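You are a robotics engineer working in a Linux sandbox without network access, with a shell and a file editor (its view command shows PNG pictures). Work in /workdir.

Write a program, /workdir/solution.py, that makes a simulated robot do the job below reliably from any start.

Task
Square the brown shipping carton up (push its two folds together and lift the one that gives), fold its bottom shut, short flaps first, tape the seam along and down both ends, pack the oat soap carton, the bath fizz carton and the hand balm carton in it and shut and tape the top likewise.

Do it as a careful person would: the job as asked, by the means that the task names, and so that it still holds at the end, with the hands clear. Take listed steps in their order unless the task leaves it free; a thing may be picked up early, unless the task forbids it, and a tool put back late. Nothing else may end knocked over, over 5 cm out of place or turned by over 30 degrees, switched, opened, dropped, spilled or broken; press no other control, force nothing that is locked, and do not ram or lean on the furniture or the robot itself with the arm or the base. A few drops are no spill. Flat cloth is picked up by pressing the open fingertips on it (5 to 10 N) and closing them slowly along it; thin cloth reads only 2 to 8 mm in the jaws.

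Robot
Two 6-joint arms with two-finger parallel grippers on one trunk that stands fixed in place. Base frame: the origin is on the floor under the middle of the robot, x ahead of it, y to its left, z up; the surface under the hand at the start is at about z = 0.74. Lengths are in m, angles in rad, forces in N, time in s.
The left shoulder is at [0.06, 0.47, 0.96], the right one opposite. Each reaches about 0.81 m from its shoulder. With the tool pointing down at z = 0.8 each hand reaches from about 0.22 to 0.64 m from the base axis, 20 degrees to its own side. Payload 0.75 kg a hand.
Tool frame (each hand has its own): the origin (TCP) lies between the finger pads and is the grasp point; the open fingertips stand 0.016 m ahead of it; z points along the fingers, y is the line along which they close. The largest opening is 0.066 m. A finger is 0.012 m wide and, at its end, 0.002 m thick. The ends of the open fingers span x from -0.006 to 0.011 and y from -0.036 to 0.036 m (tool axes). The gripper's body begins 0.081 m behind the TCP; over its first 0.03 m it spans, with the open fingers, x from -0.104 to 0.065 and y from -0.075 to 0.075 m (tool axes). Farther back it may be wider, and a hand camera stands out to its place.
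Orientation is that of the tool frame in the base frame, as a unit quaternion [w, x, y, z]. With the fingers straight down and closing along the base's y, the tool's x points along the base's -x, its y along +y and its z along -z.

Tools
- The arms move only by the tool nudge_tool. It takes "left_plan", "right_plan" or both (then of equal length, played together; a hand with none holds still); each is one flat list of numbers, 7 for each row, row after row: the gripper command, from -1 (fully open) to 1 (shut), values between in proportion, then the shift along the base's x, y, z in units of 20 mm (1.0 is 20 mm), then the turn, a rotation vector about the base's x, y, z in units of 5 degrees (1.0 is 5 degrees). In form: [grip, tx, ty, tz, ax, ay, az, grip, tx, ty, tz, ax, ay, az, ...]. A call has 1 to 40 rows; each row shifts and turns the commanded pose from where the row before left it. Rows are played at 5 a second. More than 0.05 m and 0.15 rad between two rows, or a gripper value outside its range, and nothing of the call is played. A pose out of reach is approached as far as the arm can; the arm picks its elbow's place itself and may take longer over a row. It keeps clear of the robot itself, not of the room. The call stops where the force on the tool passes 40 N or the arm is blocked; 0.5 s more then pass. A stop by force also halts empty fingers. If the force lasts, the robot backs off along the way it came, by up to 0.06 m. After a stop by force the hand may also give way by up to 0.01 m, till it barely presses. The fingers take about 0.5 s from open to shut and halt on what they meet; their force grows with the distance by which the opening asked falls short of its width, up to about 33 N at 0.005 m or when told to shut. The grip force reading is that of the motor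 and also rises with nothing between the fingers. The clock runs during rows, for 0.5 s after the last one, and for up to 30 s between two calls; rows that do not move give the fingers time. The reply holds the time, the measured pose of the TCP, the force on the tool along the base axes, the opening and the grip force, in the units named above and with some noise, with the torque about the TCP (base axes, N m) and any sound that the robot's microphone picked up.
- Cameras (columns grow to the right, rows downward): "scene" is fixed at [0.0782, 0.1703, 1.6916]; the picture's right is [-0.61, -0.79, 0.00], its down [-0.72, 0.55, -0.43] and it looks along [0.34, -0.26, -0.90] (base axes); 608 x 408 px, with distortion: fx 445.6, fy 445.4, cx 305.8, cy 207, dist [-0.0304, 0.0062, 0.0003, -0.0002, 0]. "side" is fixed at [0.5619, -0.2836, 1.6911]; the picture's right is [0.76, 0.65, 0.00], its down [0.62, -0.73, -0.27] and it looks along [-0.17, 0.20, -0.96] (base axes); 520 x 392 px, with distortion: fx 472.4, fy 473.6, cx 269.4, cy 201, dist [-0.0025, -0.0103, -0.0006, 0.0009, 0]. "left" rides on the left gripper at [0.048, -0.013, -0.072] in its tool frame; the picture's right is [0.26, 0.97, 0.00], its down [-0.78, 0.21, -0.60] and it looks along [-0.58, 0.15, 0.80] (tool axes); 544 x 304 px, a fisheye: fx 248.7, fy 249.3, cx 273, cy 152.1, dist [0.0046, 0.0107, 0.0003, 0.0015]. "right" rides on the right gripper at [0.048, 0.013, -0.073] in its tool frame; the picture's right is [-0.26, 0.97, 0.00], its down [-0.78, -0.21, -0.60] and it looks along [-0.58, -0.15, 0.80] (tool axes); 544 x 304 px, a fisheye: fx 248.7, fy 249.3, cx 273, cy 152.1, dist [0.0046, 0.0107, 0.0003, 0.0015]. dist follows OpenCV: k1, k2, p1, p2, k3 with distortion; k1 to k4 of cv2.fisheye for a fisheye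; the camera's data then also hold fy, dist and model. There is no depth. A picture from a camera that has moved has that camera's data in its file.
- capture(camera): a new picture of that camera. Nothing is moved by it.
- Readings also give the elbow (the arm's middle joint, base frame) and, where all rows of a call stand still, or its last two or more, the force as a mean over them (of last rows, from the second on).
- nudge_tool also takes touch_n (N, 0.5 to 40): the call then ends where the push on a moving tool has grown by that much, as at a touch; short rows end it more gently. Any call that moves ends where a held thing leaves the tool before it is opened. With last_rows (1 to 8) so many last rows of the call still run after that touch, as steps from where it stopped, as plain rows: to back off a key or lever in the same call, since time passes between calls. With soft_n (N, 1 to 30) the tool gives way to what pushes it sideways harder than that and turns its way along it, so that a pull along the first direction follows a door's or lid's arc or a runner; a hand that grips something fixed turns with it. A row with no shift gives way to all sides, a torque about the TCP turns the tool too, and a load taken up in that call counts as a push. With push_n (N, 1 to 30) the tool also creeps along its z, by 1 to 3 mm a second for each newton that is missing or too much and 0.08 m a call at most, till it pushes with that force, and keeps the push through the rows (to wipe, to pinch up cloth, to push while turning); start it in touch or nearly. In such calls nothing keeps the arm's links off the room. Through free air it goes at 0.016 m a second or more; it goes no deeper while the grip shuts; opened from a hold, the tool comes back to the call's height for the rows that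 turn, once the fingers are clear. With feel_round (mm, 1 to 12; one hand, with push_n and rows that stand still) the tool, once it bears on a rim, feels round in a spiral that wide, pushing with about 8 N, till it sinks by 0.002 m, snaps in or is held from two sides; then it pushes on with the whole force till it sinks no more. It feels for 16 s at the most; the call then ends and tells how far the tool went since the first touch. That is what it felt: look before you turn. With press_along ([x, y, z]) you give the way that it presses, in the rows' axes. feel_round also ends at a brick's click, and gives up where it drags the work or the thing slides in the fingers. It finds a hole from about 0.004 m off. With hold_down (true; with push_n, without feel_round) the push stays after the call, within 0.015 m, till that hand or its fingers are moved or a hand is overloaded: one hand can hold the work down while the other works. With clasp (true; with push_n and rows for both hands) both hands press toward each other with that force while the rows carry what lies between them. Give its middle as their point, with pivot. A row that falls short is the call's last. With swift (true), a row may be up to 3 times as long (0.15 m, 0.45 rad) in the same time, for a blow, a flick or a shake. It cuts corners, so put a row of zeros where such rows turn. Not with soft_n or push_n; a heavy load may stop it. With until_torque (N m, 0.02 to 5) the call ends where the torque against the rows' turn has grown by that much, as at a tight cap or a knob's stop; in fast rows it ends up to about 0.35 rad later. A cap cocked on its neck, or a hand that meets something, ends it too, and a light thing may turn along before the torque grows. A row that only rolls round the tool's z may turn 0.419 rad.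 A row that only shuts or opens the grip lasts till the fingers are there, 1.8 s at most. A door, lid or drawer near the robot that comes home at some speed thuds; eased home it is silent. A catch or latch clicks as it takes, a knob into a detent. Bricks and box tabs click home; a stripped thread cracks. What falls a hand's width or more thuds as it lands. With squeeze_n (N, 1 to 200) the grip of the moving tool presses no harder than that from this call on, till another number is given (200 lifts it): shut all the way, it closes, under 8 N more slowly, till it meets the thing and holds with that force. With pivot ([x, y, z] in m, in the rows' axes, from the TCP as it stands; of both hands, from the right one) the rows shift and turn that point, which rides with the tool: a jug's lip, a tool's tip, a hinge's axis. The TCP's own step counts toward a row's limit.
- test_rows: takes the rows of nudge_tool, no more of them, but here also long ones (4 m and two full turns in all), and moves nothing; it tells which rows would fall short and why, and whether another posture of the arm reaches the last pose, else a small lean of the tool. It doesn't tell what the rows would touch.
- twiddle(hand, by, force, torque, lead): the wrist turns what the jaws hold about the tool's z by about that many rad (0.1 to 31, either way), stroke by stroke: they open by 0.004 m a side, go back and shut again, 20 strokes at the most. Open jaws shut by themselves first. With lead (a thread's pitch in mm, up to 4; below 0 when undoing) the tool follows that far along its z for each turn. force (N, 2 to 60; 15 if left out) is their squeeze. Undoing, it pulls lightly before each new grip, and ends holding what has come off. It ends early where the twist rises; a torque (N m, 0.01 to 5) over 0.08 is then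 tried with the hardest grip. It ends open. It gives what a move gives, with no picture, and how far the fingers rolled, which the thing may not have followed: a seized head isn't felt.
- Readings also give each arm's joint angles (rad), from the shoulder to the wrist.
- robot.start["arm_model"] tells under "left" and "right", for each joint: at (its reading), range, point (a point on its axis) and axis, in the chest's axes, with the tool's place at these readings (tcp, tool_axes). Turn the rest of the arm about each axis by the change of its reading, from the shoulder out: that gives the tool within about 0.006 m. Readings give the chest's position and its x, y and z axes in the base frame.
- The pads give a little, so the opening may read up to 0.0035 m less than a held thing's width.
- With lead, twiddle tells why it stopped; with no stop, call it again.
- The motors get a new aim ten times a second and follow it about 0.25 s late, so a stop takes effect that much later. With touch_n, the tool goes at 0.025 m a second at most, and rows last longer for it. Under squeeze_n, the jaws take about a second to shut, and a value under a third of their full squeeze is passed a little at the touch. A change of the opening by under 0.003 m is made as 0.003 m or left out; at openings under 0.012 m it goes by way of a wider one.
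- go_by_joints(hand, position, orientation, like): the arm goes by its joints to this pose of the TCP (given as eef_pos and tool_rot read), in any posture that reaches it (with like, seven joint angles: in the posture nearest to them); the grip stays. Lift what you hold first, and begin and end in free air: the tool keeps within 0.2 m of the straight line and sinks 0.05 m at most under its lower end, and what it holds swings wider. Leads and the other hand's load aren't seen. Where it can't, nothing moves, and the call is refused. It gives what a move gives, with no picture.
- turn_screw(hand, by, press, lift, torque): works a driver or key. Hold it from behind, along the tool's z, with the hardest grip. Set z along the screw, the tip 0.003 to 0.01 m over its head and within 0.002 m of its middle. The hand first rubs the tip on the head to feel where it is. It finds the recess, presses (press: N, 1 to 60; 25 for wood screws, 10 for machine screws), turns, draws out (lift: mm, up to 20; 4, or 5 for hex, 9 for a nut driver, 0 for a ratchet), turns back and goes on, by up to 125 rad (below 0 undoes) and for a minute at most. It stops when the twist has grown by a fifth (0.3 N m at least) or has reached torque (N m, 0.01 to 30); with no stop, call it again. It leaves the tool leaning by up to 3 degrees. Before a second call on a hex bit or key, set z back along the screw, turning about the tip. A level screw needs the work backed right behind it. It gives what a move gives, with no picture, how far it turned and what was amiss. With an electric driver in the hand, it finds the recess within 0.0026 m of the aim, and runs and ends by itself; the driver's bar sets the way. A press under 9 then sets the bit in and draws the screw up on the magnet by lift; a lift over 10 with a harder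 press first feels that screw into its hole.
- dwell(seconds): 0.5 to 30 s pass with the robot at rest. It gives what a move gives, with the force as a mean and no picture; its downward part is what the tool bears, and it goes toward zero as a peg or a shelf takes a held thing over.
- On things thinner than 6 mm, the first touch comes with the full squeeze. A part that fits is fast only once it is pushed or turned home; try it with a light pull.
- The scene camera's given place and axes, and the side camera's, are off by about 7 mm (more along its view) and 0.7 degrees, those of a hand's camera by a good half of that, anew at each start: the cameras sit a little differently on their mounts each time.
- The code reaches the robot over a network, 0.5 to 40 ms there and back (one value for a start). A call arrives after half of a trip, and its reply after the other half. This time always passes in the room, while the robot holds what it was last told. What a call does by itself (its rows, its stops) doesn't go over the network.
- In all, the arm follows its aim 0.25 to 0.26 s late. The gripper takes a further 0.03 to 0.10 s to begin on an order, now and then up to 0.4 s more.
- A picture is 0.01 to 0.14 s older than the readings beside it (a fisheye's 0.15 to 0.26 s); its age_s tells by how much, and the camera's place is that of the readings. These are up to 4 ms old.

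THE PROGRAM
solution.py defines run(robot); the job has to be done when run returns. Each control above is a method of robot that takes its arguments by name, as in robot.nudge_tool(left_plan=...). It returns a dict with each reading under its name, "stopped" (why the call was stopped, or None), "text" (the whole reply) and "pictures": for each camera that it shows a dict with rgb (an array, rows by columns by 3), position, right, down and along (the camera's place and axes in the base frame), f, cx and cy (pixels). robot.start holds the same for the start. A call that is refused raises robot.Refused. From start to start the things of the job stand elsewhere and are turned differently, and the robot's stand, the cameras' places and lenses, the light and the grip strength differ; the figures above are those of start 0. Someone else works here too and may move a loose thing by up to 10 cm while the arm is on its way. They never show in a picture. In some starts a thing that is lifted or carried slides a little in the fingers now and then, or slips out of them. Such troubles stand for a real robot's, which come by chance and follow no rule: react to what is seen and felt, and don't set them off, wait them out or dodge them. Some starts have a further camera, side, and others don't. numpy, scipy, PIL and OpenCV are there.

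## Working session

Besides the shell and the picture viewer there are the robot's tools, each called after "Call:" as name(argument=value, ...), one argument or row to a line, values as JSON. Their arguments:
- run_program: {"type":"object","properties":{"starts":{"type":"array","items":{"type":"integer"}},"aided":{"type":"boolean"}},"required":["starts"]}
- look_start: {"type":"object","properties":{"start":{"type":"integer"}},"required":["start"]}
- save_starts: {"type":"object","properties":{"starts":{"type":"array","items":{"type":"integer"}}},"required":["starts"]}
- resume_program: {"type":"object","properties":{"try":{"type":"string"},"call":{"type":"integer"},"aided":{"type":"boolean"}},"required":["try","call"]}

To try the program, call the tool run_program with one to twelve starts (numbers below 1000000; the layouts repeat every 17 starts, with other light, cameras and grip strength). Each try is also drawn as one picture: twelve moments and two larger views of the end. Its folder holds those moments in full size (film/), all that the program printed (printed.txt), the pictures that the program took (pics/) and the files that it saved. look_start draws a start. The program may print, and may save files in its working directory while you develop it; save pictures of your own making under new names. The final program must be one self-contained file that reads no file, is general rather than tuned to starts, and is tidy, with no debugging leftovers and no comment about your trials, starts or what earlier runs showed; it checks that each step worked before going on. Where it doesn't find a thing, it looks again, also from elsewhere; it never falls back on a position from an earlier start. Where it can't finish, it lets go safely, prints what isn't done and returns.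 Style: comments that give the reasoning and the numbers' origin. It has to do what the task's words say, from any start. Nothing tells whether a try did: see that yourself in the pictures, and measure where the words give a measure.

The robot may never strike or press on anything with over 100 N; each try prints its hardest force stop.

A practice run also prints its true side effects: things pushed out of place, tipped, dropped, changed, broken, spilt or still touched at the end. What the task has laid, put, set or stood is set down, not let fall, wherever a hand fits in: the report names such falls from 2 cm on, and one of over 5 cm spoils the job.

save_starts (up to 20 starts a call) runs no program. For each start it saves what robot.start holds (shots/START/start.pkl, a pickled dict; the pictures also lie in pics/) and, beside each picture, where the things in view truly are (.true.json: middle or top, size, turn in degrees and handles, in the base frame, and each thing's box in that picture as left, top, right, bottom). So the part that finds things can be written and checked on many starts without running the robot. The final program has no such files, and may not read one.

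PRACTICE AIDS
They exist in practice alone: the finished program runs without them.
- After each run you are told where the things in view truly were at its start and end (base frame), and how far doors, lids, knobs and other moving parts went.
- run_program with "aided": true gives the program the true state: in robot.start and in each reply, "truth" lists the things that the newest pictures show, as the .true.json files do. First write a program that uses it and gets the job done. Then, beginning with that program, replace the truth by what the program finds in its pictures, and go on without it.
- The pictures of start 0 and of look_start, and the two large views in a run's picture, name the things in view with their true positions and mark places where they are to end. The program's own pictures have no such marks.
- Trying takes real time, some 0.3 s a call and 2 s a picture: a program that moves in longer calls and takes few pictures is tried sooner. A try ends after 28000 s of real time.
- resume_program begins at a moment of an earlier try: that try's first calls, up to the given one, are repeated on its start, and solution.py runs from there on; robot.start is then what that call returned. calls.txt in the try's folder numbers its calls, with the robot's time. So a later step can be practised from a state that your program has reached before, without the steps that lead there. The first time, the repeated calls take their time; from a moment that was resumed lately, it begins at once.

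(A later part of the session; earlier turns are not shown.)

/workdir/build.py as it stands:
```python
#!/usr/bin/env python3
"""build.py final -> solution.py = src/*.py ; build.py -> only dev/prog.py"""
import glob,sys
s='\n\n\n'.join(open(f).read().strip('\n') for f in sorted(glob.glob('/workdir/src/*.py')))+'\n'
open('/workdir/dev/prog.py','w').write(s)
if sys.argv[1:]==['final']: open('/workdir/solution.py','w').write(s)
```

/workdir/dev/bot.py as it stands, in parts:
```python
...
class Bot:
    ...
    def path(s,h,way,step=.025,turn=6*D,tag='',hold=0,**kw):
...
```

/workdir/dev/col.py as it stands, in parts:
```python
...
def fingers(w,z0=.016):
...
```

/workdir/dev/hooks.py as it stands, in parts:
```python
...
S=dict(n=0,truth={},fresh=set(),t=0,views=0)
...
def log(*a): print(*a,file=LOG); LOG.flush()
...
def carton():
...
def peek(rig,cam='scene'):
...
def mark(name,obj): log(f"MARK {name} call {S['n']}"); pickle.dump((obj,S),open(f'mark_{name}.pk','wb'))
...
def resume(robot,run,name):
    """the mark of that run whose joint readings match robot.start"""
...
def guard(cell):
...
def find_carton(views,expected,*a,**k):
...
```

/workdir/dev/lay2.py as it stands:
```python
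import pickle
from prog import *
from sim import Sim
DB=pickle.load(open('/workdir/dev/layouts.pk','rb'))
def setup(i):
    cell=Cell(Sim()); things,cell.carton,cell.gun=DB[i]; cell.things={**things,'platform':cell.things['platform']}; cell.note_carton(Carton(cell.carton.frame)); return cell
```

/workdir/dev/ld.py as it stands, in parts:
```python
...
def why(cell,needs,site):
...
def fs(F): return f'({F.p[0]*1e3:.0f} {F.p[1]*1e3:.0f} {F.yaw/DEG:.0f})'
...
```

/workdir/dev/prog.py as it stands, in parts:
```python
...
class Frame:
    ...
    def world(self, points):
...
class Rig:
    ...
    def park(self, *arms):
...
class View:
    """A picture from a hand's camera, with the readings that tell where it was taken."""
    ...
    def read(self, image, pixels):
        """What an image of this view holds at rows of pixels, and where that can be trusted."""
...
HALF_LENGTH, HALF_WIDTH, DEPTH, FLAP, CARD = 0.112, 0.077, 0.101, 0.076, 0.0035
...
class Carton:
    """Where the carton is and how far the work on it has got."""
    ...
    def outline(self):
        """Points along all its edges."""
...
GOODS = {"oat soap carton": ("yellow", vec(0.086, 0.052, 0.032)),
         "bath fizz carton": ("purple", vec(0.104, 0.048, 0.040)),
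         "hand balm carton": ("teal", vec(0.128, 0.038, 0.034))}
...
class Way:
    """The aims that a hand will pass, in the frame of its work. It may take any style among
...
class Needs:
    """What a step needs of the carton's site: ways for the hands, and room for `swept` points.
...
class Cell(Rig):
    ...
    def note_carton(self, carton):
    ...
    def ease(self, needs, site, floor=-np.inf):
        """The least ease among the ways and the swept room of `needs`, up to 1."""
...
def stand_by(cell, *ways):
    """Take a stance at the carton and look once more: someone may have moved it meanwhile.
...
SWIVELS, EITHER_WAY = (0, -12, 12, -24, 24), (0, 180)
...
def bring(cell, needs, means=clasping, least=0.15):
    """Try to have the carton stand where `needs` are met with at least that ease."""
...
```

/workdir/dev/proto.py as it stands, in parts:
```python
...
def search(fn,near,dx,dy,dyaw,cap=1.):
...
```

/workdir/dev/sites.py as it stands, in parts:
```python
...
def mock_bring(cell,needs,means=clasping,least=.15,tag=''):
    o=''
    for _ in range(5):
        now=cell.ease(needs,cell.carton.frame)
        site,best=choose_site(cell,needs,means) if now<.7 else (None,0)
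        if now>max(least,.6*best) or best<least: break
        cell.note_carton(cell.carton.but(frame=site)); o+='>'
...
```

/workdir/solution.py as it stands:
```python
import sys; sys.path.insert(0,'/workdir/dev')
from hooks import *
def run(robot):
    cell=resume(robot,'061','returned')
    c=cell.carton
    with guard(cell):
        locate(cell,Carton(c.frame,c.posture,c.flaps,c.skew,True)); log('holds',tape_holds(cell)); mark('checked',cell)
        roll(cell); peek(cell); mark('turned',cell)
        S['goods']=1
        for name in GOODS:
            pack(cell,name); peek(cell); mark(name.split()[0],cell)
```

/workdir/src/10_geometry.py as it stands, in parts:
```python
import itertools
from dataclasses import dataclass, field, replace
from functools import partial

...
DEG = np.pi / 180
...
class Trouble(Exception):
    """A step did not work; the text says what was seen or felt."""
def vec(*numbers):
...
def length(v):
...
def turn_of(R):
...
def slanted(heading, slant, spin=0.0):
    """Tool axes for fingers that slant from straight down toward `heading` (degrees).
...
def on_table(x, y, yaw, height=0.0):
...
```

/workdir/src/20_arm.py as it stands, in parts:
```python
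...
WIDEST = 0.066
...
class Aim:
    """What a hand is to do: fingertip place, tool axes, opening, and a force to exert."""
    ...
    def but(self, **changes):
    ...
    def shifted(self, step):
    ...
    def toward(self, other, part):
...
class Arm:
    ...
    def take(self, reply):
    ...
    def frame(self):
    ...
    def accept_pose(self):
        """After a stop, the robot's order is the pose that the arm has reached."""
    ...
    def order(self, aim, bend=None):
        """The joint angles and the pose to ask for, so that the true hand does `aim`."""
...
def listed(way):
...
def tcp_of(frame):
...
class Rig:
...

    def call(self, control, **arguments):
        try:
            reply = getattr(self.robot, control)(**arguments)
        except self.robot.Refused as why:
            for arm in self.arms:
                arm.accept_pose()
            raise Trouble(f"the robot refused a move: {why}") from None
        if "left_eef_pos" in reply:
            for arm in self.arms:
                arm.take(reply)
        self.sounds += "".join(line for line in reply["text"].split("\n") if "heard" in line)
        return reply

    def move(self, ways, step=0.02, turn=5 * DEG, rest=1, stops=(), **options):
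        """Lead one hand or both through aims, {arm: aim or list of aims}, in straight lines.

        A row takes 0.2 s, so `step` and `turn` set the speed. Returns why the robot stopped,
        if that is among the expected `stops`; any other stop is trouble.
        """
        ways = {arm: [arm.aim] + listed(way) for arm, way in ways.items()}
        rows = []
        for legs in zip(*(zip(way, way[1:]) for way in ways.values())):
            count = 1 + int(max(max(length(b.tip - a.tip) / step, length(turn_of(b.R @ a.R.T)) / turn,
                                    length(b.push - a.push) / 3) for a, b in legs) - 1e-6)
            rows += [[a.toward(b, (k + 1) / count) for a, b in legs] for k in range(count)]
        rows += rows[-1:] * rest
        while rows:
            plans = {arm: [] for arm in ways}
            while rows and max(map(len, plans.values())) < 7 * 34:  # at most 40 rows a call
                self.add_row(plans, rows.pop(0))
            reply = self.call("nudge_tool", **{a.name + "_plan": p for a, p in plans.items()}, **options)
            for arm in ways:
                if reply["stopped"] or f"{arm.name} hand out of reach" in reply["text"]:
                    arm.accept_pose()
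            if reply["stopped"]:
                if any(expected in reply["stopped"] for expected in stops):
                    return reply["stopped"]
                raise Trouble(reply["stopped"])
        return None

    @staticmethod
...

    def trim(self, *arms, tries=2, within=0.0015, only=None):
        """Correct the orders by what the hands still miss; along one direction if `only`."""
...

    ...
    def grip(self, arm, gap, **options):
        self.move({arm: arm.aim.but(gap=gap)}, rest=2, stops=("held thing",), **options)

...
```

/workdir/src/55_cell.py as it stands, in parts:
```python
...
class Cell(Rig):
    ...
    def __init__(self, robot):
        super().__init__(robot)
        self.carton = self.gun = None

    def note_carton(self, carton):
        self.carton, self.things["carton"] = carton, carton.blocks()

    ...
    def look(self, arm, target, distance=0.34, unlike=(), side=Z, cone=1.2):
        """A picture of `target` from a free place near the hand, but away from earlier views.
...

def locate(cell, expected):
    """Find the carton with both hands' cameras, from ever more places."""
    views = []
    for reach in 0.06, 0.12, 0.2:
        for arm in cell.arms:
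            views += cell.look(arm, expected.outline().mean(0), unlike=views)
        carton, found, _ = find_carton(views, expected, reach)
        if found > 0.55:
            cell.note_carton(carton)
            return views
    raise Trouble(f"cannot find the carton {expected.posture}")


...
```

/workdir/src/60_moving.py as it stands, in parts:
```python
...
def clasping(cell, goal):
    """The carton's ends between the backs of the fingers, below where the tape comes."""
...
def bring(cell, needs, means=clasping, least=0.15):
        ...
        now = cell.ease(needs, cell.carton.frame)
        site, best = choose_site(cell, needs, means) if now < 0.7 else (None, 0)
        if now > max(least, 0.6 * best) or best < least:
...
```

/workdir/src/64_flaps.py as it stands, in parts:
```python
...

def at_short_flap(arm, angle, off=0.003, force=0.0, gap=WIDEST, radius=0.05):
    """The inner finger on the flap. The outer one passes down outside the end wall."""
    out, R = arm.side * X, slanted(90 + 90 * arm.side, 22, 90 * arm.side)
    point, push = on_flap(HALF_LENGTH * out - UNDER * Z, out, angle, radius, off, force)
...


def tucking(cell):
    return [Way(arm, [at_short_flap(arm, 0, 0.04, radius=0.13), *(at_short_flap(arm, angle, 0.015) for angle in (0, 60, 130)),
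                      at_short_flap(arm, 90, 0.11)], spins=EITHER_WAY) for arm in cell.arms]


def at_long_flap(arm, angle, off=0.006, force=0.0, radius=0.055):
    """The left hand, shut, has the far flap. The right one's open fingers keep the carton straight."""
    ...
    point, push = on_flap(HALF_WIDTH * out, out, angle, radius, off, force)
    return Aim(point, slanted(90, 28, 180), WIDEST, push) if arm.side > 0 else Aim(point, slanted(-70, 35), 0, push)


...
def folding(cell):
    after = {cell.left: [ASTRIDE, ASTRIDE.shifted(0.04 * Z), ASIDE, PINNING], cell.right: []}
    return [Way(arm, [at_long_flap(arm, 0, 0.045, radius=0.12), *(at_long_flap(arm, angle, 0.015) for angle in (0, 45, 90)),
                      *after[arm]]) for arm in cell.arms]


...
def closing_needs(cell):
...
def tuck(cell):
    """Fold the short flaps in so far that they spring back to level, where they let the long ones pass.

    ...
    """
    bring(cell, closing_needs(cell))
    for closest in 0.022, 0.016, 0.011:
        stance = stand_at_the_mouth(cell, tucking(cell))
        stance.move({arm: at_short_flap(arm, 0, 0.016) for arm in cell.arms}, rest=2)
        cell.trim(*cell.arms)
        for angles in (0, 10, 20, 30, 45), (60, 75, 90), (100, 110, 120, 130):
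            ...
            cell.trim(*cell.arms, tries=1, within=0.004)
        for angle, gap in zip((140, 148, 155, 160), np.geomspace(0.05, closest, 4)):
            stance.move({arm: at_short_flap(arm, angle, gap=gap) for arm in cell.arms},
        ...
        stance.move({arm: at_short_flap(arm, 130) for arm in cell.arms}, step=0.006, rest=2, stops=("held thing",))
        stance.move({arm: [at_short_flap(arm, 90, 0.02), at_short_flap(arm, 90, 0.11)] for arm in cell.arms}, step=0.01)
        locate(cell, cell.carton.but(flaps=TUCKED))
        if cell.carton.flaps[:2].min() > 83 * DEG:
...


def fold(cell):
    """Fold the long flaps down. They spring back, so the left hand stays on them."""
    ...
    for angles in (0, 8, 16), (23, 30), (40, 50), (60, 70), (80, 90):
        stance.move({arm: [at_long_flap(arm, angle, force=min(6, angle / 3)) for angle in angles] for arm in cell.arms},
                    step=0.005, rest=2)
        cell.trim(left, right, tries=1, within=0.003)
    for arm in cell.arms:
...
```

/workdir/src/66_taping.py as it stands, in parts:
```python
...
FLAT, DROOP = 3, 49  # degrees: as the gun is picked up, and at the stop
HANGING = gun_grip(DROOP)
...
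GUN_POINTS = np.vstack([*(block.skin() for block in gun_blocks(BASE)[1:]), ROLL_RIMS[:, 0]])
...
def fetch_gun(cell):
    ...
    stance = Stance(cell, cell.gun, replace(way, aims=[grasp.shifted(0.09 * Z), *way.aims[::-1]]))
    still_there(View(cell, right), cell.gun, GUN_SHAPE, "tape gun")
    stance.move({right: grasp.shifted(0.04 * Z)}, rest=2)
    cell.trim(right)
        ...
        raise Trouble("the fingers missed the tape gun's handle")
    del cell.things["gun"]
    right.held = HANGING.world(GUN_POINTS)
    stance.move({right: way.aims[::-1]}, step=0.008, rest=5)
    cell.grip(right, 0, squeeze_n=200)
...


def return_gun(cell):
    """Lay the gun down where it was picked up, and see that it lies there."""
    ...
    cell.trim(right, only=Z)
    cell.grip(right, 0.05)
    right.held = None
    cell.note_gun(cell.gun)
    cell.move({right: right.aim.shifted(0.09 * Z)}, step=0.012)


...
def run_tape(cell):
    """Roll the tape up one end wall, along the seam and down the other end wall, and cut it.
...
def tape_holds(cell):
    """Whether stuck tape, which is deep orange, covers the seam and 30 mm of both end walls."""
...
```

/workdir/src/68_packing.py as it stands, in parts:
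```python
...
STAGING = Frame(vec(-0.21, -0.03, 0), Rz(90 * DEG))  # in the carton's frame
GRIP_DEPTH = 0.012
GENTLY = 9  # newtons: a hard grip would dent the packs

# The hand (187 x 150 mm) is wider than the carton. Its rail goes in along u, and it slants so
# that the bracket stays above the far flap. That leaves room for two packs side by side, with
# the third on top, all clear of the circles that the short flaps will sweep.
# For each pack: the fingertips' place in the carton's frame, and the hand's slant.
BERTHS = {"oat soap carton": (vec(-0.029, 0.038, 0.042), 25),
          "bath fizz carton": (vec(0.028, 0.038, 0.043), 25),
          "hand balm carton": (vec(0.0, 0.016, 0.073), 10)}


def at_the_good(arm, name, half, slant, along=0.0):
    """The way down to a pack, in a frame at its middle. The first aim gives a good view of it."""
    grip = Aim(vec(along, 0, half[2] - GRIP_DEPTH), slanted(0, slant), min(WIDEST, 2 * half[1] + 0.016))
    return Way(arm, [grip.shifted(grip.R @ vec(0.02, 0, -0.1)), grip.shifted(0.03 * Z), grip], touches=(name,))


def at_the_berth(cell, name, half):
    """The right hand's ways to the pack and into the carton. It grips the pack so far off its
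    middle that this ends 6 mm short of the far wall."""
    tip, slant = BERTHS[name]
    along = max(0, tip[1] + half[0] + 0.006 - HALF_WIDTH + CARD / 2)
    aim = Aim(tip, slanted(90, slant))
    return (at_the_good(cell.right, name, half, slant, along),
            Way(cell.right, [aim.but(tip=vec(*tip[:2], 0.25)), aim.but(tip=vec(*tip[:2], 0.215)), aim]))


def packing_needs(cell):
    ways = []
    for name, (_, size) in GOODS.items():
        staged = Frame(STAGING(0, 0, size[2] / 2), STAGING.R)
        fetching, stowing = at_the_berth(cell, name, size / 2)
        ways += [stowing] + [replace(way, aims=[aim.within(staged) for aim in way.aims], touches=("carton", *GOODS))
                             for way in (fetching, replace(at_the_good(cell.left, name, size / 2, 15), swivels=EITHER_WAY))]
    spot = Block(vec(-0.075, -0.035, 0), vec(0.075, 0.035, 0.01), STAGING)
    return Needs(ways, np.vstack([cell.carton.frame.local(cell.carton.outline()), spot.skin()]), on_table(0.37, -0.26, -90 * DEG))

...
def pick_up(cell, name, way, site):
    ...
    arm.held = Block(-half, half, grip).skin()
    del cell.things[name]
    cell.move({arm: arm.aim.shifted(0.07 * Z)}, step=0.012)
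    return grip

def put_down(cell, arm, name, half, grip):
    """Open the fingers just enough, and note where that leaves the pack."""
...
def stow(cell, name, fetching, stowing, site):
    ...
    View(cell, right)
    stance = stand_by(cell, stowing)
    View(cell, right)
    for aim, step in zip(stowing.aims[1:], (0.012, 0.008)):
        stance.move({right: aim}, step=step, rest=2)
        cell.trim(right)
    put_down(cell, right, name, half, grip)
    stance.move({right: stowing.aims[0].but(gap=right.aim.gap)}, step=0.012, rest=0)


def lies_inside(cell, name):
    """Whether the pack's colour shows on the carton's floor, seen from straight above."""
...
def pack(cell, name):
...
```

View /workdir/v/m.png

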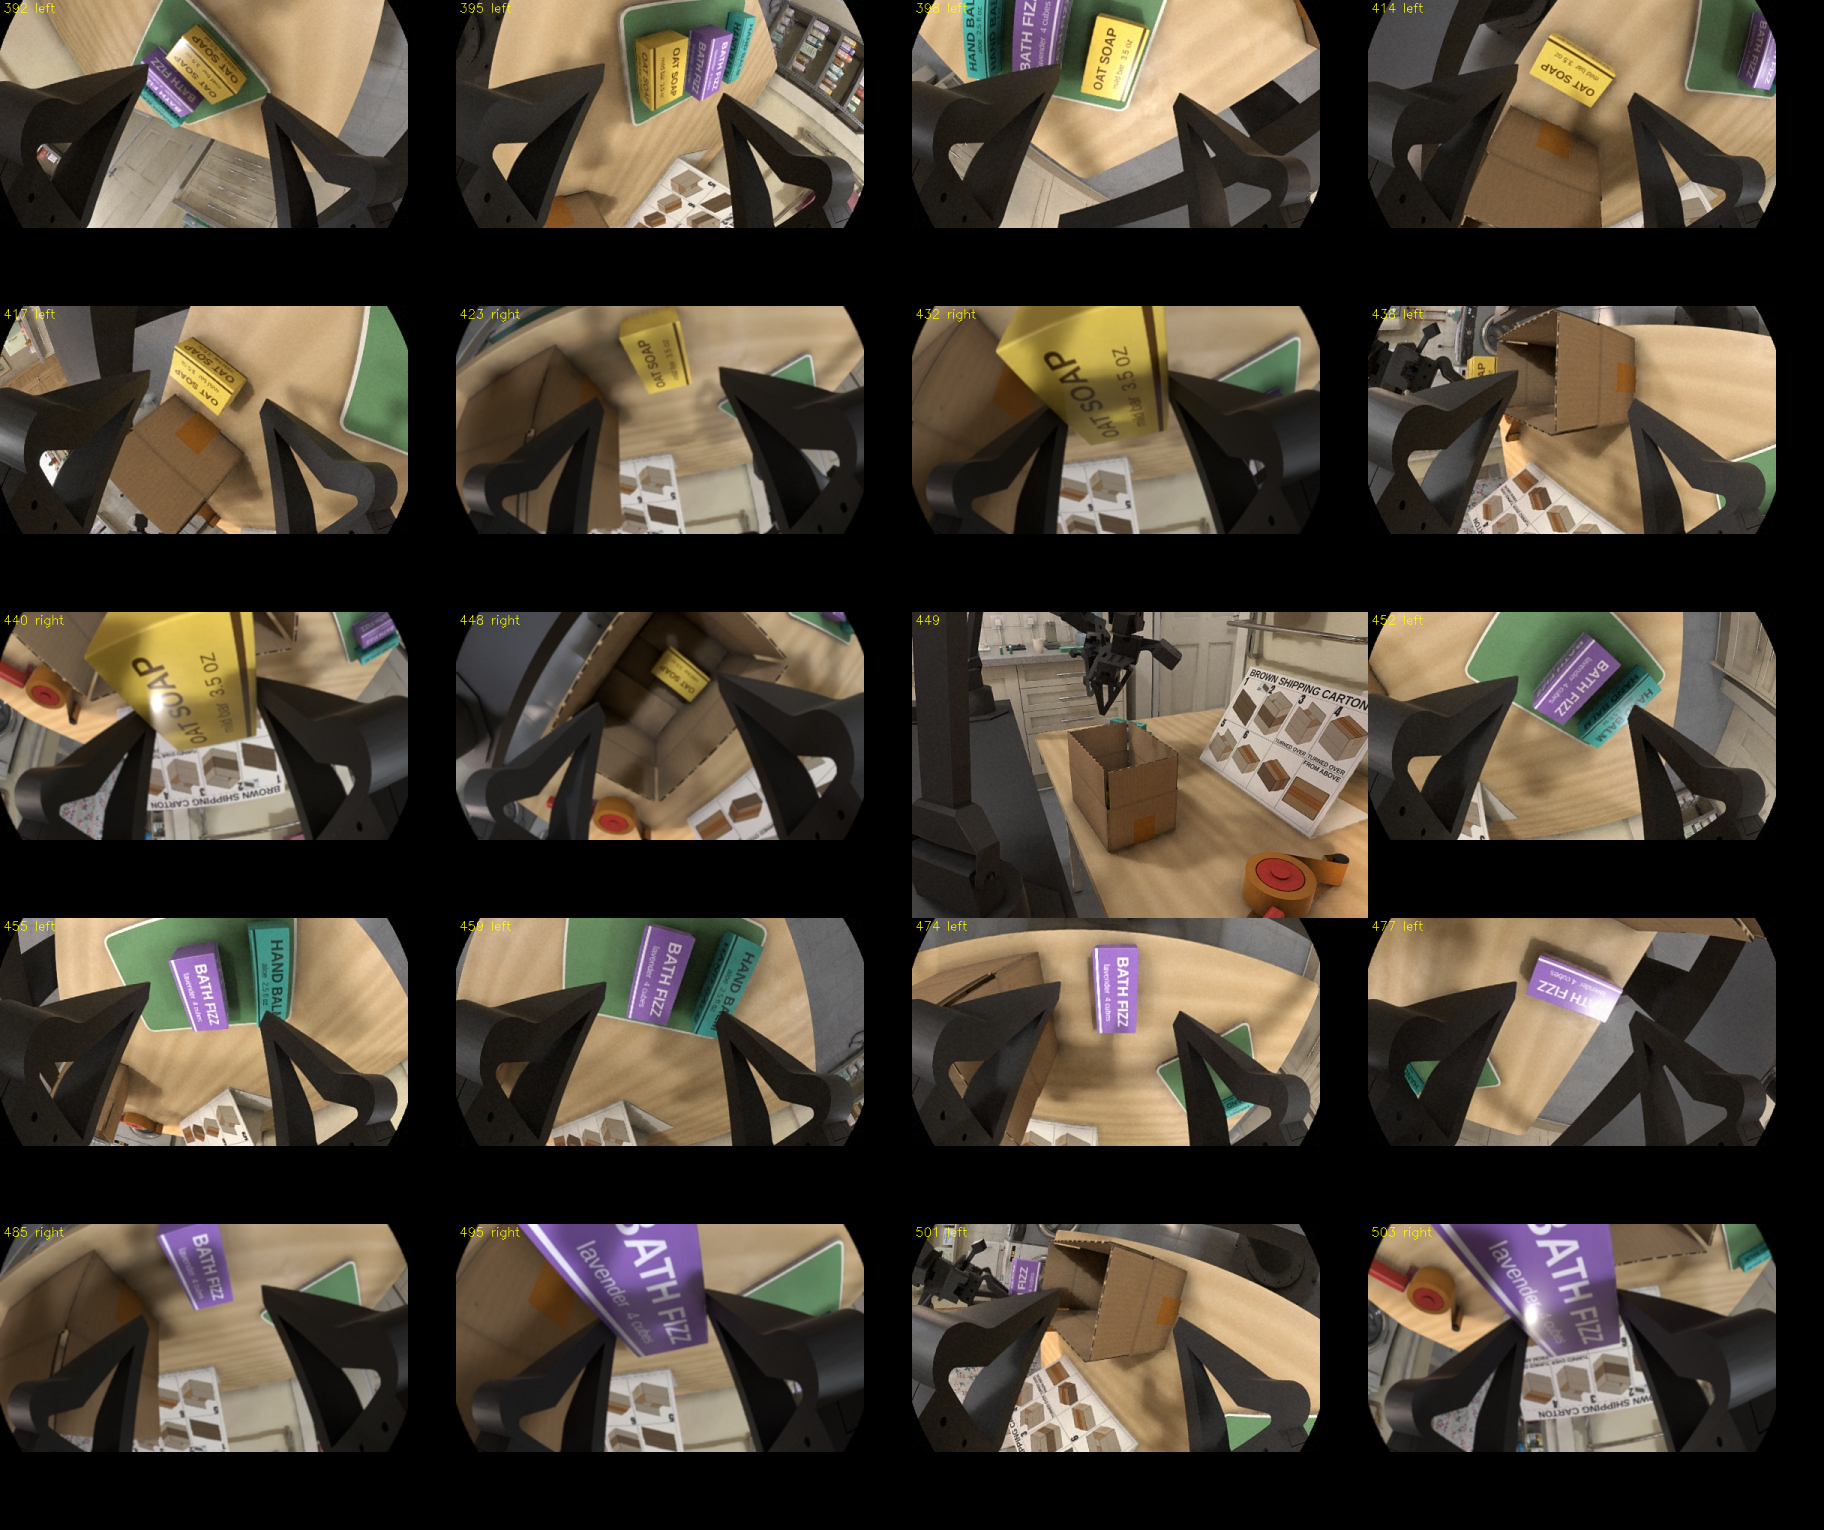

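```bash
cd /workdir && python3 - <<'E'
import re
p='/workdir/src/20_arm.py'; s=open(p).read()
a=s.index("    def call(self, control"); b=s.index("    def trim(self")
s=s[:a]+'''    def call(self, control, **arguments):
        try:
            reply = getattr(self.robot, control)(**arguments)
        except self.robot.Refused as why:
            for arm in self.arms:
                arm.accept_pose()
            raise Trouble(f"the robot refused a move: {why}") from None
        self.sounds += "".join(line for line in reply["text"].split("\\n") if "heard" in line)
        for arm in self.arms if "left_eef_pos" in reply else ():
            arm.take(reply)
            ordered = arm.name + "_plan" in arguments or arguments.get("hand") == arm.name
            if ordered and (reply["stopped"] or f"{arm.name} hand out of reach" in reply["text"]):
                arm.accept_pose()
        return reply

    def move(self, ways, step=0.02, turn=5 * DEG, rest=1, **options):
        """Lead one hand or both through aims, {arm: aim or list of aims}, in straight lines.

        A row takes 0.2 s, so `step` and `turn` set the speed; `rest` rows stand still at the end.
        """
        ways = {arm: [arm.aim] + listed(way) for arm, way in ways.items()}
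        rows = []
        for legs in zip(*(zip(way, way[1:]) for way in ways.values())):
            count = 1 + int(max(max(length(b.tip - a.tip) / step, length(turn_of(b.R @ a.R.T)) / turn,
                                    length(b.push - a.push) / 3) for a, b in legs) - 1e-6)
            rows += [[a.toward(b, (k + 1) / count) for a, b in legs] for k in range(count)]
        rows += rows[-1:] * rest
        while rows:
            plans, sent = {arm: [] for arm in ways}, []
            while rows and len(sent) < 34:  # a call takes 40 rows at the most
                sent += self.add_row(plans, rows[0]) * [rows.pop(0)]
            stopped = self.call("nudge_tool", **{a.name + "_plan": p for a, p in plans.items()}, **options)["stopped"]
            if stopped:
                # The robot also stops when a flap that was only pinched leaves the fingers.
                if "held thing" not in stopped or any(arm.held is not None for arm in ways):
                    raise Trouble(stopped)
                row = re.search(r"row (\\d+)", stopped)
                rows[:0] = sent[int(row[1]):] if row else []

    @staticmethod
    def add_row(plans, aims):
        """Add a row for each hand, in nudge_tool's units. Returns into how many it had to be cut."""
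        steps = []
        for arm, aim in zip(plans, aims):
            before = arm.ordered
            after = arm.order(aim)[1]
            steps.append((tcp_of(after) - tcp_of(before), turn_of(after.R @ before.R.T)))
        count = 1 + int(max(max(length(shift) / 0.045, length(turn) / 0.14) for shift, turn in steps))
        for plan, aim, (shift, turn) in zip(plans.values(), aims, steps):
            grip = np.clip(1 - 2 * aim.gap / WIDEST, -1, 1)
            plan += [float(n) for n in (grip, *shift / count / 0.02, *turn / count / (5 * DEG))] * count
        return count

'''+s[b:]
s=s.replace('''rest=2, stops=("held thing",), **options)''','''rest=2, **options)''')
s=s.replace('''                if reply["stopped"]:
                    arm.accept_pose()
                    raise Trouble(reply["stopped"])

    def route''','''                if reply["stopped"]:
                    raise Trouble(reply["stopped"])

    def route''')
open(p,'w').write(s)
p='/workdir/src/10_geometry.py'; s=open(p).read()
s=s.replace("import itertools\n","import itertools\nimport re\n"); open(p,'w').write(s)
p='/workdir/src/64_flaps.py'; s=open(p).read()
s=s.replace('''for arm in cell.arms},
                        step=0.004, rest=3, stops=("held thing",), squeeze_n=12)''','''for arm in cell.arms}, step=0.004, rest=3, squeeze_n=12)''').replace(', stops=("held thing",)','')
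open(p,'w').write(s)
p='/workdir/src/60_moving.py'; s=open(p).read()
s=s.replace("if now < 0.7 else","if now < 0.55 else"); open(p,'w').write(s)
p='/workdir/dev/sites.py'; s=open(p).read()
s=s.replace("if now<.7 else","if now<.55 else"); open(p,'w').write(s)
p='/workdir/src/68_packing.py'; s=open(p).read()
a=s.index("GRIP_DEPTH = "); b=s.index("def packing_needs")
s=s[:a]+'''GENTLY = 9  # newtons: a hard grip would dent the packs

# The hand (187 x 150 mm) is wider than the carton. Its rail goes in along u, and it slants so
# that the bracket stays above the far flap. That leaves room for two packs side by side, with
# the third on top, all clear of the circles that the short flaps will sweep.
# For each pack: the fingertips' last place in the carton's frame, the hand's slant, and how
# far down the fingers hold the pack.
BERTHS = {"oat soap carton": (vec(-0.031, 0.038, 0.039), 25, 0.013),
          "bath fizz carton": (vec(0.029, 0.038, 0.039), 25, 0.017),
          "hand balm carton": (vec(0.0, 0.016, 0.066), 10, 0.018)}


def at_the_good(arm, name, half, slant, depth=0.02, along=0.0):
    """The way down to a pack, in a frame at its middle. The first aim gives a good view of it."""
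    grip = Aim(vec(along, 0, half[2] - depth), slanted(0, slant), min(WIDEST, 2 * half[1] + 0.016))
    return Way(arm, [grip.shifted(grip.R @ vec(0.02, 0, -0.1)), grip.shifted((depth + 0.015) * Z), grip], touches=(name,))


def at_the_berth(cell, name, half):
    """The right hand's ways to the pack and into the carton.

    It grips the pack so far off its middle that this ends 6 mm short of the far wall. On the
    way down, first the pack keeps off the far flap's edge, then the rail off the short flap's,
    and then the pack off its neighbour.
    """
    (u, v, z), slant, depth = BERTHS[name]
    middle = min(v, HALF_WIDTH - CARD / 2 - 0.006 - half[0])
    shy, aside = min(middle, 0.012), 0.005 * np.sign(u)
    tips = ((u - aside, v - shy, 0.24), (u - aside, v - shy, 0.18), (u - aside, v, 0.15), (u - aside, v, 0.088),
            (u + aside, v, 0.075), (u + aside, v, z), (u, v, z))
    return (at_the_good(cell.right, name, half, slant, depth, v - middle),
            Way(cell.right, [Aim(vec(*tip), slanted(90, slant)) for tip in tips]))


'''+s[b:]
a=s.index("    View(cell, right)\n    stance = stand_by"); b=s.index("def lies_inside")
s=s[:a]+'''    stance = stand_by(cell, stowing)
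    cell.trim(right)
    stance.move({right: stowing.aims[1:5]}, step=0.01, rest=2)
    cell.trim(right, only=stance.site.R @ X)
    stance.move({right: stowing.aims[5:]}, step=0.005, rest=2)
    put_down(cell, right, name, half, grip)
    stance.move({right: [stowing.aims[k].but(gap=right.aim.gap) for k in (3, 0)]}, step=0.012, rest=0)


'''+s[b:]
open(p,'w').write(s)
p='/workdir/src/66_taping.py'; s=open(p).read()
s=s.replace('''    cell.grip(right, 0.05)
    right.held = None
''','''    right.held = None
    cell.grip(right, 0.05)
'''); open(p,'w').write(s)
E
grep -n "stops" src/*; ./build.py && cat > /tmp/t.py <<'E'
exec(open('/workdir/dev/sites.py').read().split("for i in map")[0])
cell=setup(2)
for n in GOODS: del cell.things[n]
cell.note_carton(Carton(on_table(.313,-.298,-93*DEG),'upright'))
N=closing_needs(cell); here=cell.carton.frame
print('clasp here',why(cell,Needs(clasping(cell,here),N.swept),here))
for x,y,a in ((.377,-.124,-36),(.36,-.13,-32),(.35,-.15,-36),(.36,-.16,-40),(.34,-.14,-36)):
    site=on_table(x,y,a*DEG); print(fs(site),round(cell.ease(N,site),2),why(cell,N,site),'| way',why(cell,Needs(clasping(cell,site),N.swept),here))
print(cell.things['board'][0].frame.p, cell.things['leaflet'][0].frame.p)
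E
python3 /tmp/t.py
```

```text
src/20_arm.py:275:                # The robot also stops when a flap that was only pinched leaves the fingers.
clasp here ok
(377 -124 -36) -0.23 C-board:-0.2 r4.0q3:0.9 | way ok
(360 -130 -32) -0.23 C-board:-0.2 l3.3-platf:0.8 | way ok
(350 -150 -36) -0.44 C-board:0.2 l3.3-platf:0.5 l1.3q2:1.0 | way l0.9-platf:0.8
(360 -160 -40) -1.0 l1.0q3:-1.0 C-board:0.1 r2.2q6:0.7 | way ok
(340 -140 -36) -1.11 C-board:-0.2 l3.3-platf:0.0 r2.2q6:0.7 | way l0.9-platf:0.5
[0.4225 0.076  0.744 ] [ 0.6894 -0.2952  0.8505]
```

```bash
cd /workdir && cat > /tmp/t.py <<'E'
exec(open('/workdir/dev/sites.py').read().split("for i in map")[0])
for i in map(int,sys.argv[1:]):
  for post in 'bottom up','upright':
    cell=setup(i)
    if post=='upright':
        for n in GOODS: del cell.things[n]
    cell.note_carton(Carton(on_table(.313,-.298,-93*DEG),post))
    N=closing_needs(cell); R=[]; fl=-.3
    for x in np.arange(.30,.43,.01):
        for y in np.arange(-.2,-.09,.01):
            for a in range(-52,-10,4):
                site=on_table(x,y,a*DEG); e=cell.ease(N,site,fl)
                if e>fl: R.append((e,site)); R.sort(key=lambda r:-r[0]); fl=R[min(3,len(R)-1)][0] if len(R)>3 else fl
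    for e,site in R[:3]: print(i,post,fs(site),round(e,2),why(cell,N,site))
E
(python3 /tmp/t.py 2 > /tmp/a.txt 2>&1 & python3 /tmp/t.py 6 > /tmp/b.txt 2>&1; wait; cat /tmp/a.txt /tmp/b.txt)
```

```text
2 bottom up (340 -150 -32) 0.38 r4.0q5:0.5 l3.4q3:0.7 C-board:0.7
2 bottom up (330 -140 -36) 0.22 r2.2q6:0.2 C-board:0.4 C-platf:0.5
2 bottom up (340 -140 -32) 0.19 r4.0q3:0.2 C-board:0.4
2 upright (370 -150 -32) -0.04 C-board:-0.0 l1.3q2:0.8 r4.0q3:1.0
2 upright (360 -160 -32) -0.17 C-board:0.5 l1.3q3:0.6 l3.3-platf:0.8
2 upright (360 -150 -32) -0.17 C-board:0.1 l3.3-platf:0.8
6 bottom up (340 -150 -32) 0.38 r4.0q5:0.5 l3.4q3:0.7 l1.0q3:0.8
6 bottom up (340 -130 -36) 0.25 r2.2q6:0.2 l1.0q3:0.7 r4.0q5:1.0
6 bottom up (330 -140 -36) 0.22 r2.2q6:0.2 C-platf:0.5 l1.0q3:0.6
6 upright (370 -140 -36) 0.6 l1.0q3:0.6
6 upright (370 -130 -36) 0.6 C-board:0.8
6 upright (380 -130 -36) 0.47 C-board:0.5 l1.0q3:0.6 r4.0q3:0.8
```

```bash
cd /workdir && python3 - <<'E'
p='/workdir/src/64_flaps.py'; s=open(p).read()
s=s.replace('''def at_short_flap(arm, angle, off=0.003, force=0.0, gap=WIDEST, radius=0.05):
    """The inner finger on the flap. The outer one passes down outside the end wall."""
''','''def at_short_flap(arm, angle, off=0.003, force=0.0, gap=None, radius=0.05):
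    """The inner finger on the flap. The outer one passes down just outside the end wall."""
    gap = gap or np.interp(angle, (100, 130), (WIDEST, 0.054))
''')
s=s.replace("slanted(-70, 35), 0, push)","slanted(-55, 35), 0, push)")
s=s.replace("at_long_flap(arm, 0, 0.045, radius=0.12)","at_long_flap(arm, 0, 0.035, radius=0.1)")
s=s.replace("np.geomspace(0.05, closest, 4)","np.geomspace(0.046, closest, 4)")
open(p,'w').write(s)
E
./build.py; (python3 /tmp/t.py 2 > /tmp/a.txt 2>&1 & python3 /tmp/t.py 6 > /tmp/b.txt 2>&1; wait; cat /tmp/a.txt /tmp/b.txt)
```

```text
2 bottom up (340 -160 -36) 0.44 l3.4q3:0.4 r2.2q6:0.8 C-board:1.0
2 bottom up (340 -150 -32) 0.38 r4.0q5:0.5 l3.4q3:0.7 C-board:0.7
2 bottom up (330 -160 -36) 0.33 C-platf:0.5 r2.2q6:0.6 l3.4q3:0.7
2 upright (370 -170 -36) 0.6 l1.3q3:0.6 C-board:0.9
2 upright (360 -170 -40) 0.46 l1.3q3:0.5 C-board:0.7 r2.2q6:0.9
2 upright (380 -170 -32) 0.34 l3.4q3:0.3 r4.0q3:0.5 l1.3q3:0.7
6 bottom up (350 -150 -36) 0.81 r4.0q5:0.8 r2.2q6:0.8
6 bottom up (330 -130 -44) 0.66 C-platf:0.7 r2.2q6:0.7
6 bottom up (330 -120 -44) 0.66 C-platf:0.7 r2.2q6:0.9 C-board:0.9
6 upright (380 -150 -36) 0.96 ok
6 upright (380 -140 -36) 0.96 ok
6 upright (380 -160 -36) 0.79 l1.7q2:0.8
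```

```bash
cd /workdir && python3 - <<'E'
p='/workdir/src/64_flaps.py'; s=open(p).read()
s=s.replace('''    return [Way(arm, [at_short_flap(arm, 0, 0.04, radius=0.13), *(at_short_flap(arm, angle, 0.015) for angle in (0, 60, 130)),
                      at_short_flap(arm, 90, 0.11)], spins=EITHER_WAY) for arm in cell.arms]
''','''    return [Way(arm, [at_short_flap(arm, 0, 0.03, radius=0.11), *(at_short_flap(arm, angle, 0.015) for angle in (0, 60, 130)),
                      at_short_flap(arm, 90, 0.06)], spins=EITHER_WAY) for arm in cell.arms]
''')
s=s.replace('''        stance.move({arm: [at_short_flap(arm, 90, 0.02), at_short_flap(arm, 90, 0.11)] for arm in cell.arms}, step=0.01)
''','''        stance.move({way.arm: [at_short_flap(way.arm, 90, 0.02), way.aims[-1], way.aims[0]] for way in tucking(cell)}, step=0.01)
''')
s=s.replace('''        stance.move({arm: [at_long_flap(arm, angle, force=min(6, angle / 3)) for angle in angles] for arm in cell.arms},
                    step=0.005, rest=2)
''','''        stance.move({arm: [at_long_flap(arm, angle, force=np.clip((angle - rest) / 3, 0, 6)) for angle in angles]
                     for arm, rest in zip((right, left), cell.carton.flaps[2:] / DEG)}, step=0.005, rest=2)
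''')
s=s.replace("    bring(cell, closing_needs(cell))\n    for closest","    for closest")
open(p,'w').write(s)
p='/workdir/src/55_cell.py'; s=open(p).read()
s=s.replace('''        self.carton = self.gun = None
''','''        self.carton = self.gun = None
        self.hanging = None  # how the gun sits in the right hand (see `gun_grip`), while it does
        self.sealed, self.packed = [], []  # the postures in which tape was seen to hold; the goods inside
''')
s=s.replace('''def locate(cell, expected):
    """Find the carton with both hands' cameras, from ever more places."""
    views = []
    for reach in 0.06, 0.12, 0.2:
        for arm in cell.arms:
            views += cell.look(arm, expected.outline().mean(0), unlike=views)
        carton, found, _ = find_carton(views, expected, reach)
        if found > 0.55:
            cell.note_carton(carton)
            return views
    raise Trouble(f"cannot find the carton {expected.posture}")
''','''def locate(cell, *expected):
    """Find the carton, in one of the expected states, with both hands' cameras from ever more places."""
    views = []
    for reach in 0.06, 0.12, 0.2:
        for arm in cell.arms:
            views += cell.look(arm, expected[0].outline().mean(0), unlike=views)
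        if len(views) > 2 or len(expected) == 1:
            carton, found, _ = max((find_carton(views, state, reach) for state in expected), key=lambda result: result[1])
            if found > 0.55:
                return cell.note_carton(carton)
    raise Trouble("cannot find the carton")
''')
open(p,'w').write(s)
p='/workdir/src/66_taping.py'; s=open(p).read()
s=s.replace('''    del cell.things["gun"]
    right.held = HANGING.world(GUN_POINTS)
''','''    del cell.things["gun"]
    cell.hanging, right.held = (DROOP,), HANGING.world(GUN_POINTS)
''')
s=s.replace('''    right.held = None
    cell.grip(right, 0.05)
''','''    cell.hanging = right.held = None
    cell.grip(right, 0.05)
''')
s+='''

def seal(cell):
    fold(cell)
    fetch_gun(cell)
    run_tape(cell)
    return_gun(cell)
    locate(cell, cell.carton.but(taped=True))
    if not tape_holds(cell):
        raise Trouble("the tape does not cover the seam and both ends")
    cell.sealed.append(cell.carton.posture)
'''
open(p,'w').write(s)
p='/workdir/src/68_packing.py'; s=open(p).read()
s=s.replace('''                del cell.things[name]
                return
''','''                del cell.things[name]
                return cell.packed.append(name)
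''')
open(p,'w').write(s)
E
cat > src/80_job.py <<'E'
# ======================================================================================
# The job
# ======================================================================================

def close(cell):
    bring(cell, closing_needs(cell))
    if cell.carton.flaps[:2].min() < 83 * DEG:
        tuck(cell)
    seal(cell)


def steps_left(cell):
    """What is still to do, judged by what was last seen: pairs of a description and a step."""
    carton = cell.carton
    early = carton is None or carton.posture in ("flat", "lying")
    steps = (("finding the things", take_stock, carton is None),
             ("squaring the carton up", square, early and (not carton or carton.posture == "flat" or abs(carton.skew) > 9 * DEG)),
             ("standing it on its top", roll, early),
             ("closing its bottom", close, "bottom up" not in cell.sealed),
             ("turning it over", roll, early or carton.posture == "bottom up"),
             *((f"packing the {name}", partial(pack, name=name), name not in cell.packed) for name in GOODS),
             ("closing its top", close, "upright" not in cell.sealed))
    return [(what, step) for what, step, due in steps if due]
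E
./build.py; cat > solution.py <<'E'
import sys; sys.path.insert(0,'/workdir/dev')
from hooks import *
def run(robot):
    cell=resume(robot,'062','turned'); cell.sealed=['bottom up']; cell.packed=[]
    S['goods']=1
    steps(cell)
E
cat >> dev/hooks.py <<'E'
def steps(cell):
    """the job without recovery, with a mark after each step"""
    T=time.time()
    with guard(cell):
        while steps_left(cell):
            what,step=steps_left(cell)[0]; log('STEP',what,f'wall {time.time()-T:.0f}s'); step(cell); peek(cell); mark(f"{S['n']}",cell)
        cell.park(*cell.arms); peek(cell); print('done')
    log(f'wall {time.time()-T:.0f}s')
for _n in ('tuck','fold','fetch_gun','run_tape'):
    def _w(cell,_f=getattr(prog,_n),_n=_n): _f(cell); log('DID',_n); mark(f"{S['n']}",cell)
    setattr(prog,_n,_w)
E
cat > st <<'E'
#!/bin/bash
# st [run]: compact log (no travel, no looks)
d=$(ls -d /workdir/runs/${1:-}* | tail -1)
grep -v " go \| ca init\|nu init\|nu look\|nu stand_by" $d/log.txt | cut -c1-${W:-170}
E
```

```text
(no output)
```

Call:
resume_program(
  try="062_start8",
  call=389,
  aided=true,
)

```text
start 8: the program ran to its end; ended at 1076 s after 347 calls; force stops 0; side effects: none; picture: runs/063_start8/film.png
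truly, at the start (base frame, m): brown shipping carton middle [0.401, -0.083, 0.742], turned -76.0 degrees; oat soap carton middle [0.41, 0.243, 0.764], turned -52.0 degrees; brown shipping carton inside top [0.358, -0.094, 0.818], turned -76.0 degrees; bath fizz carton middle [0.484, 0.281, 0.768], turned -52.0 degrees; hand balm carton middle [0.545, 0.334, 0.765], turned -52.0 degrees; green work board middle [0.48, 0.284, 0.744], turned -52.0 degrees; brown shipping carton left bottom flap middle [0.31, -0.069, 0.748], turned to 0.0 degrees (shut 90.0, open 0.0); brown shipping carton front bottom flap middle [0.315, -0.104, 0.742], turned to 0.0 degrees (shut 90.0, open 0.0); brown shipping carton left wall middle [0.392, -0.049, 0.748], turned to 2.0 degrees (shut 90.0, open 0.0); brown shipping carton left top flap middle [0.475, -0.028, 0.748], turned to 0.0 degrees (shut 90.0, open 0.0); brown shipping carton back bottom flap middle [0.351, -0.25, 0.751], turned to 0.0 degrees (shut 90.0, open 0.0); brown shipping carton front top flap middle [0.487, -0.062, 0.742], turned to 0.0 degrees (shut 90.0, open 0.0); brown shipping carton back wall middle [0.437, -0.228, 0.751], turned to 178.0 degrees (shut 90.0, open 0.0); brown shipping carton right bottom flap middle [0.363, -0.283, 0.744], turned to -0.0 degrees (shut 90.0, open 0.0); brown shipping carton right wall middle [0.446, -0.263, 0.744], turned to 2.0 degrees (shut 90.0, open 0.0); brown shipping carton back top flap middle [0.523, -0.207, 0.751], turned to 0.0 degrees (shut 90.0, open 0.0)
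truly, at the end (base frame, m): brown shipping carton middle [0.411, -0.071, 0.792], turned -52.0 degrees; oat soap carton middle [0.354, -0.083, 0.762], turned -143.0 degrees; bath fizz carton middle [0.38, -0.131, 0.766], turned 38.0 degrees; hand balm carton middle [0.354, -0.109, 0.799], turned 39.0 degrees; red tape gun middle [0.476, -0.493, 0.769], turned 24.0 degrees; brown shipping carton right top flap middle [0.396, -0.179, 0.839], turned to 90.4 degrees (shut 90.0, open 0.0); brown shipping carton back top flap middle [0.323, -0.146, 0.843], turned to 90.3 degrees (shut 90.0, open 0.0); brown shipping carton right wall middle [0.421, -0.208, 0.792], turned to 87.8 degrees (shut 90.0, open 0.0); brown shipping carton back wall middle [0.293, -0.17, 0.792], turned to 92.2 degrees (shut 90.0, open 0.0); green work board middle [0.48, 0.284, 0.744], turned -52.0 degrees; brown shipping carton right bottom flap middle [0.396, -0.179, 0.745], turned to 89.7 degrees (shut 90.0, open 0.0); brown shipping carton front top flap middle [0.381, -0.094, 0.843], turned to 90.3 degrees (shut 90.0, open 0.0); brown shipping carton back bottom flap middle [0.323, -0.146, 0.742], turned to 90.0 degrees (shut 90.0, open 0.0); brown shipping carton left top flap middle [0.308, -0.062, 0.839], turned to 90.9 degrees (shut 90.0, open 0.0)
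truly, parts that move: brown shipping carton left bottom flap turns from 90 (shut) to 0 (open) degrees: 0 at the start, 0 to 93.9 on the way, 89.7 at the end; brown shipping carton front bottom flap turns from 90 (shut) to 0 (open) degrees: 0 at the start, 0 to 90.4 on the way, 90 at the end; brown shipping carton left wall turns from 90 (shut) to 0 (open) degrees: 2 at the start, 2 to 87.8 on the way, 87.8 at the end; brown shipping carton left top flap turns from 90 (shut) to 0 (open) degrees: 0 at the start, -0.8 to 157.5 on the way, 90.9 at the end; brown shipping carton back bottom flap turns from 90 (shut) to 0 (open) degrees: 0 at the start, 0 to 90.4 on the way, 90 at the end; brown shipping carton front top flap turns from 90 (shut) to 0 (open) degrees: 0 at the start, 0 to 90.4 on the way, 90.3 at the end; brown shipping carton back wall turns from 90 (shut) to 0 (open) degrees: 178 at the start, 92.2 to 178 on the way, 92.2 at the end; brown shipping carton right bottom flap turns from 90 (shut) to 0 (open) degrees: -0 at the start, -0 to 92.9 on the way, 89.7 at the end
done
```

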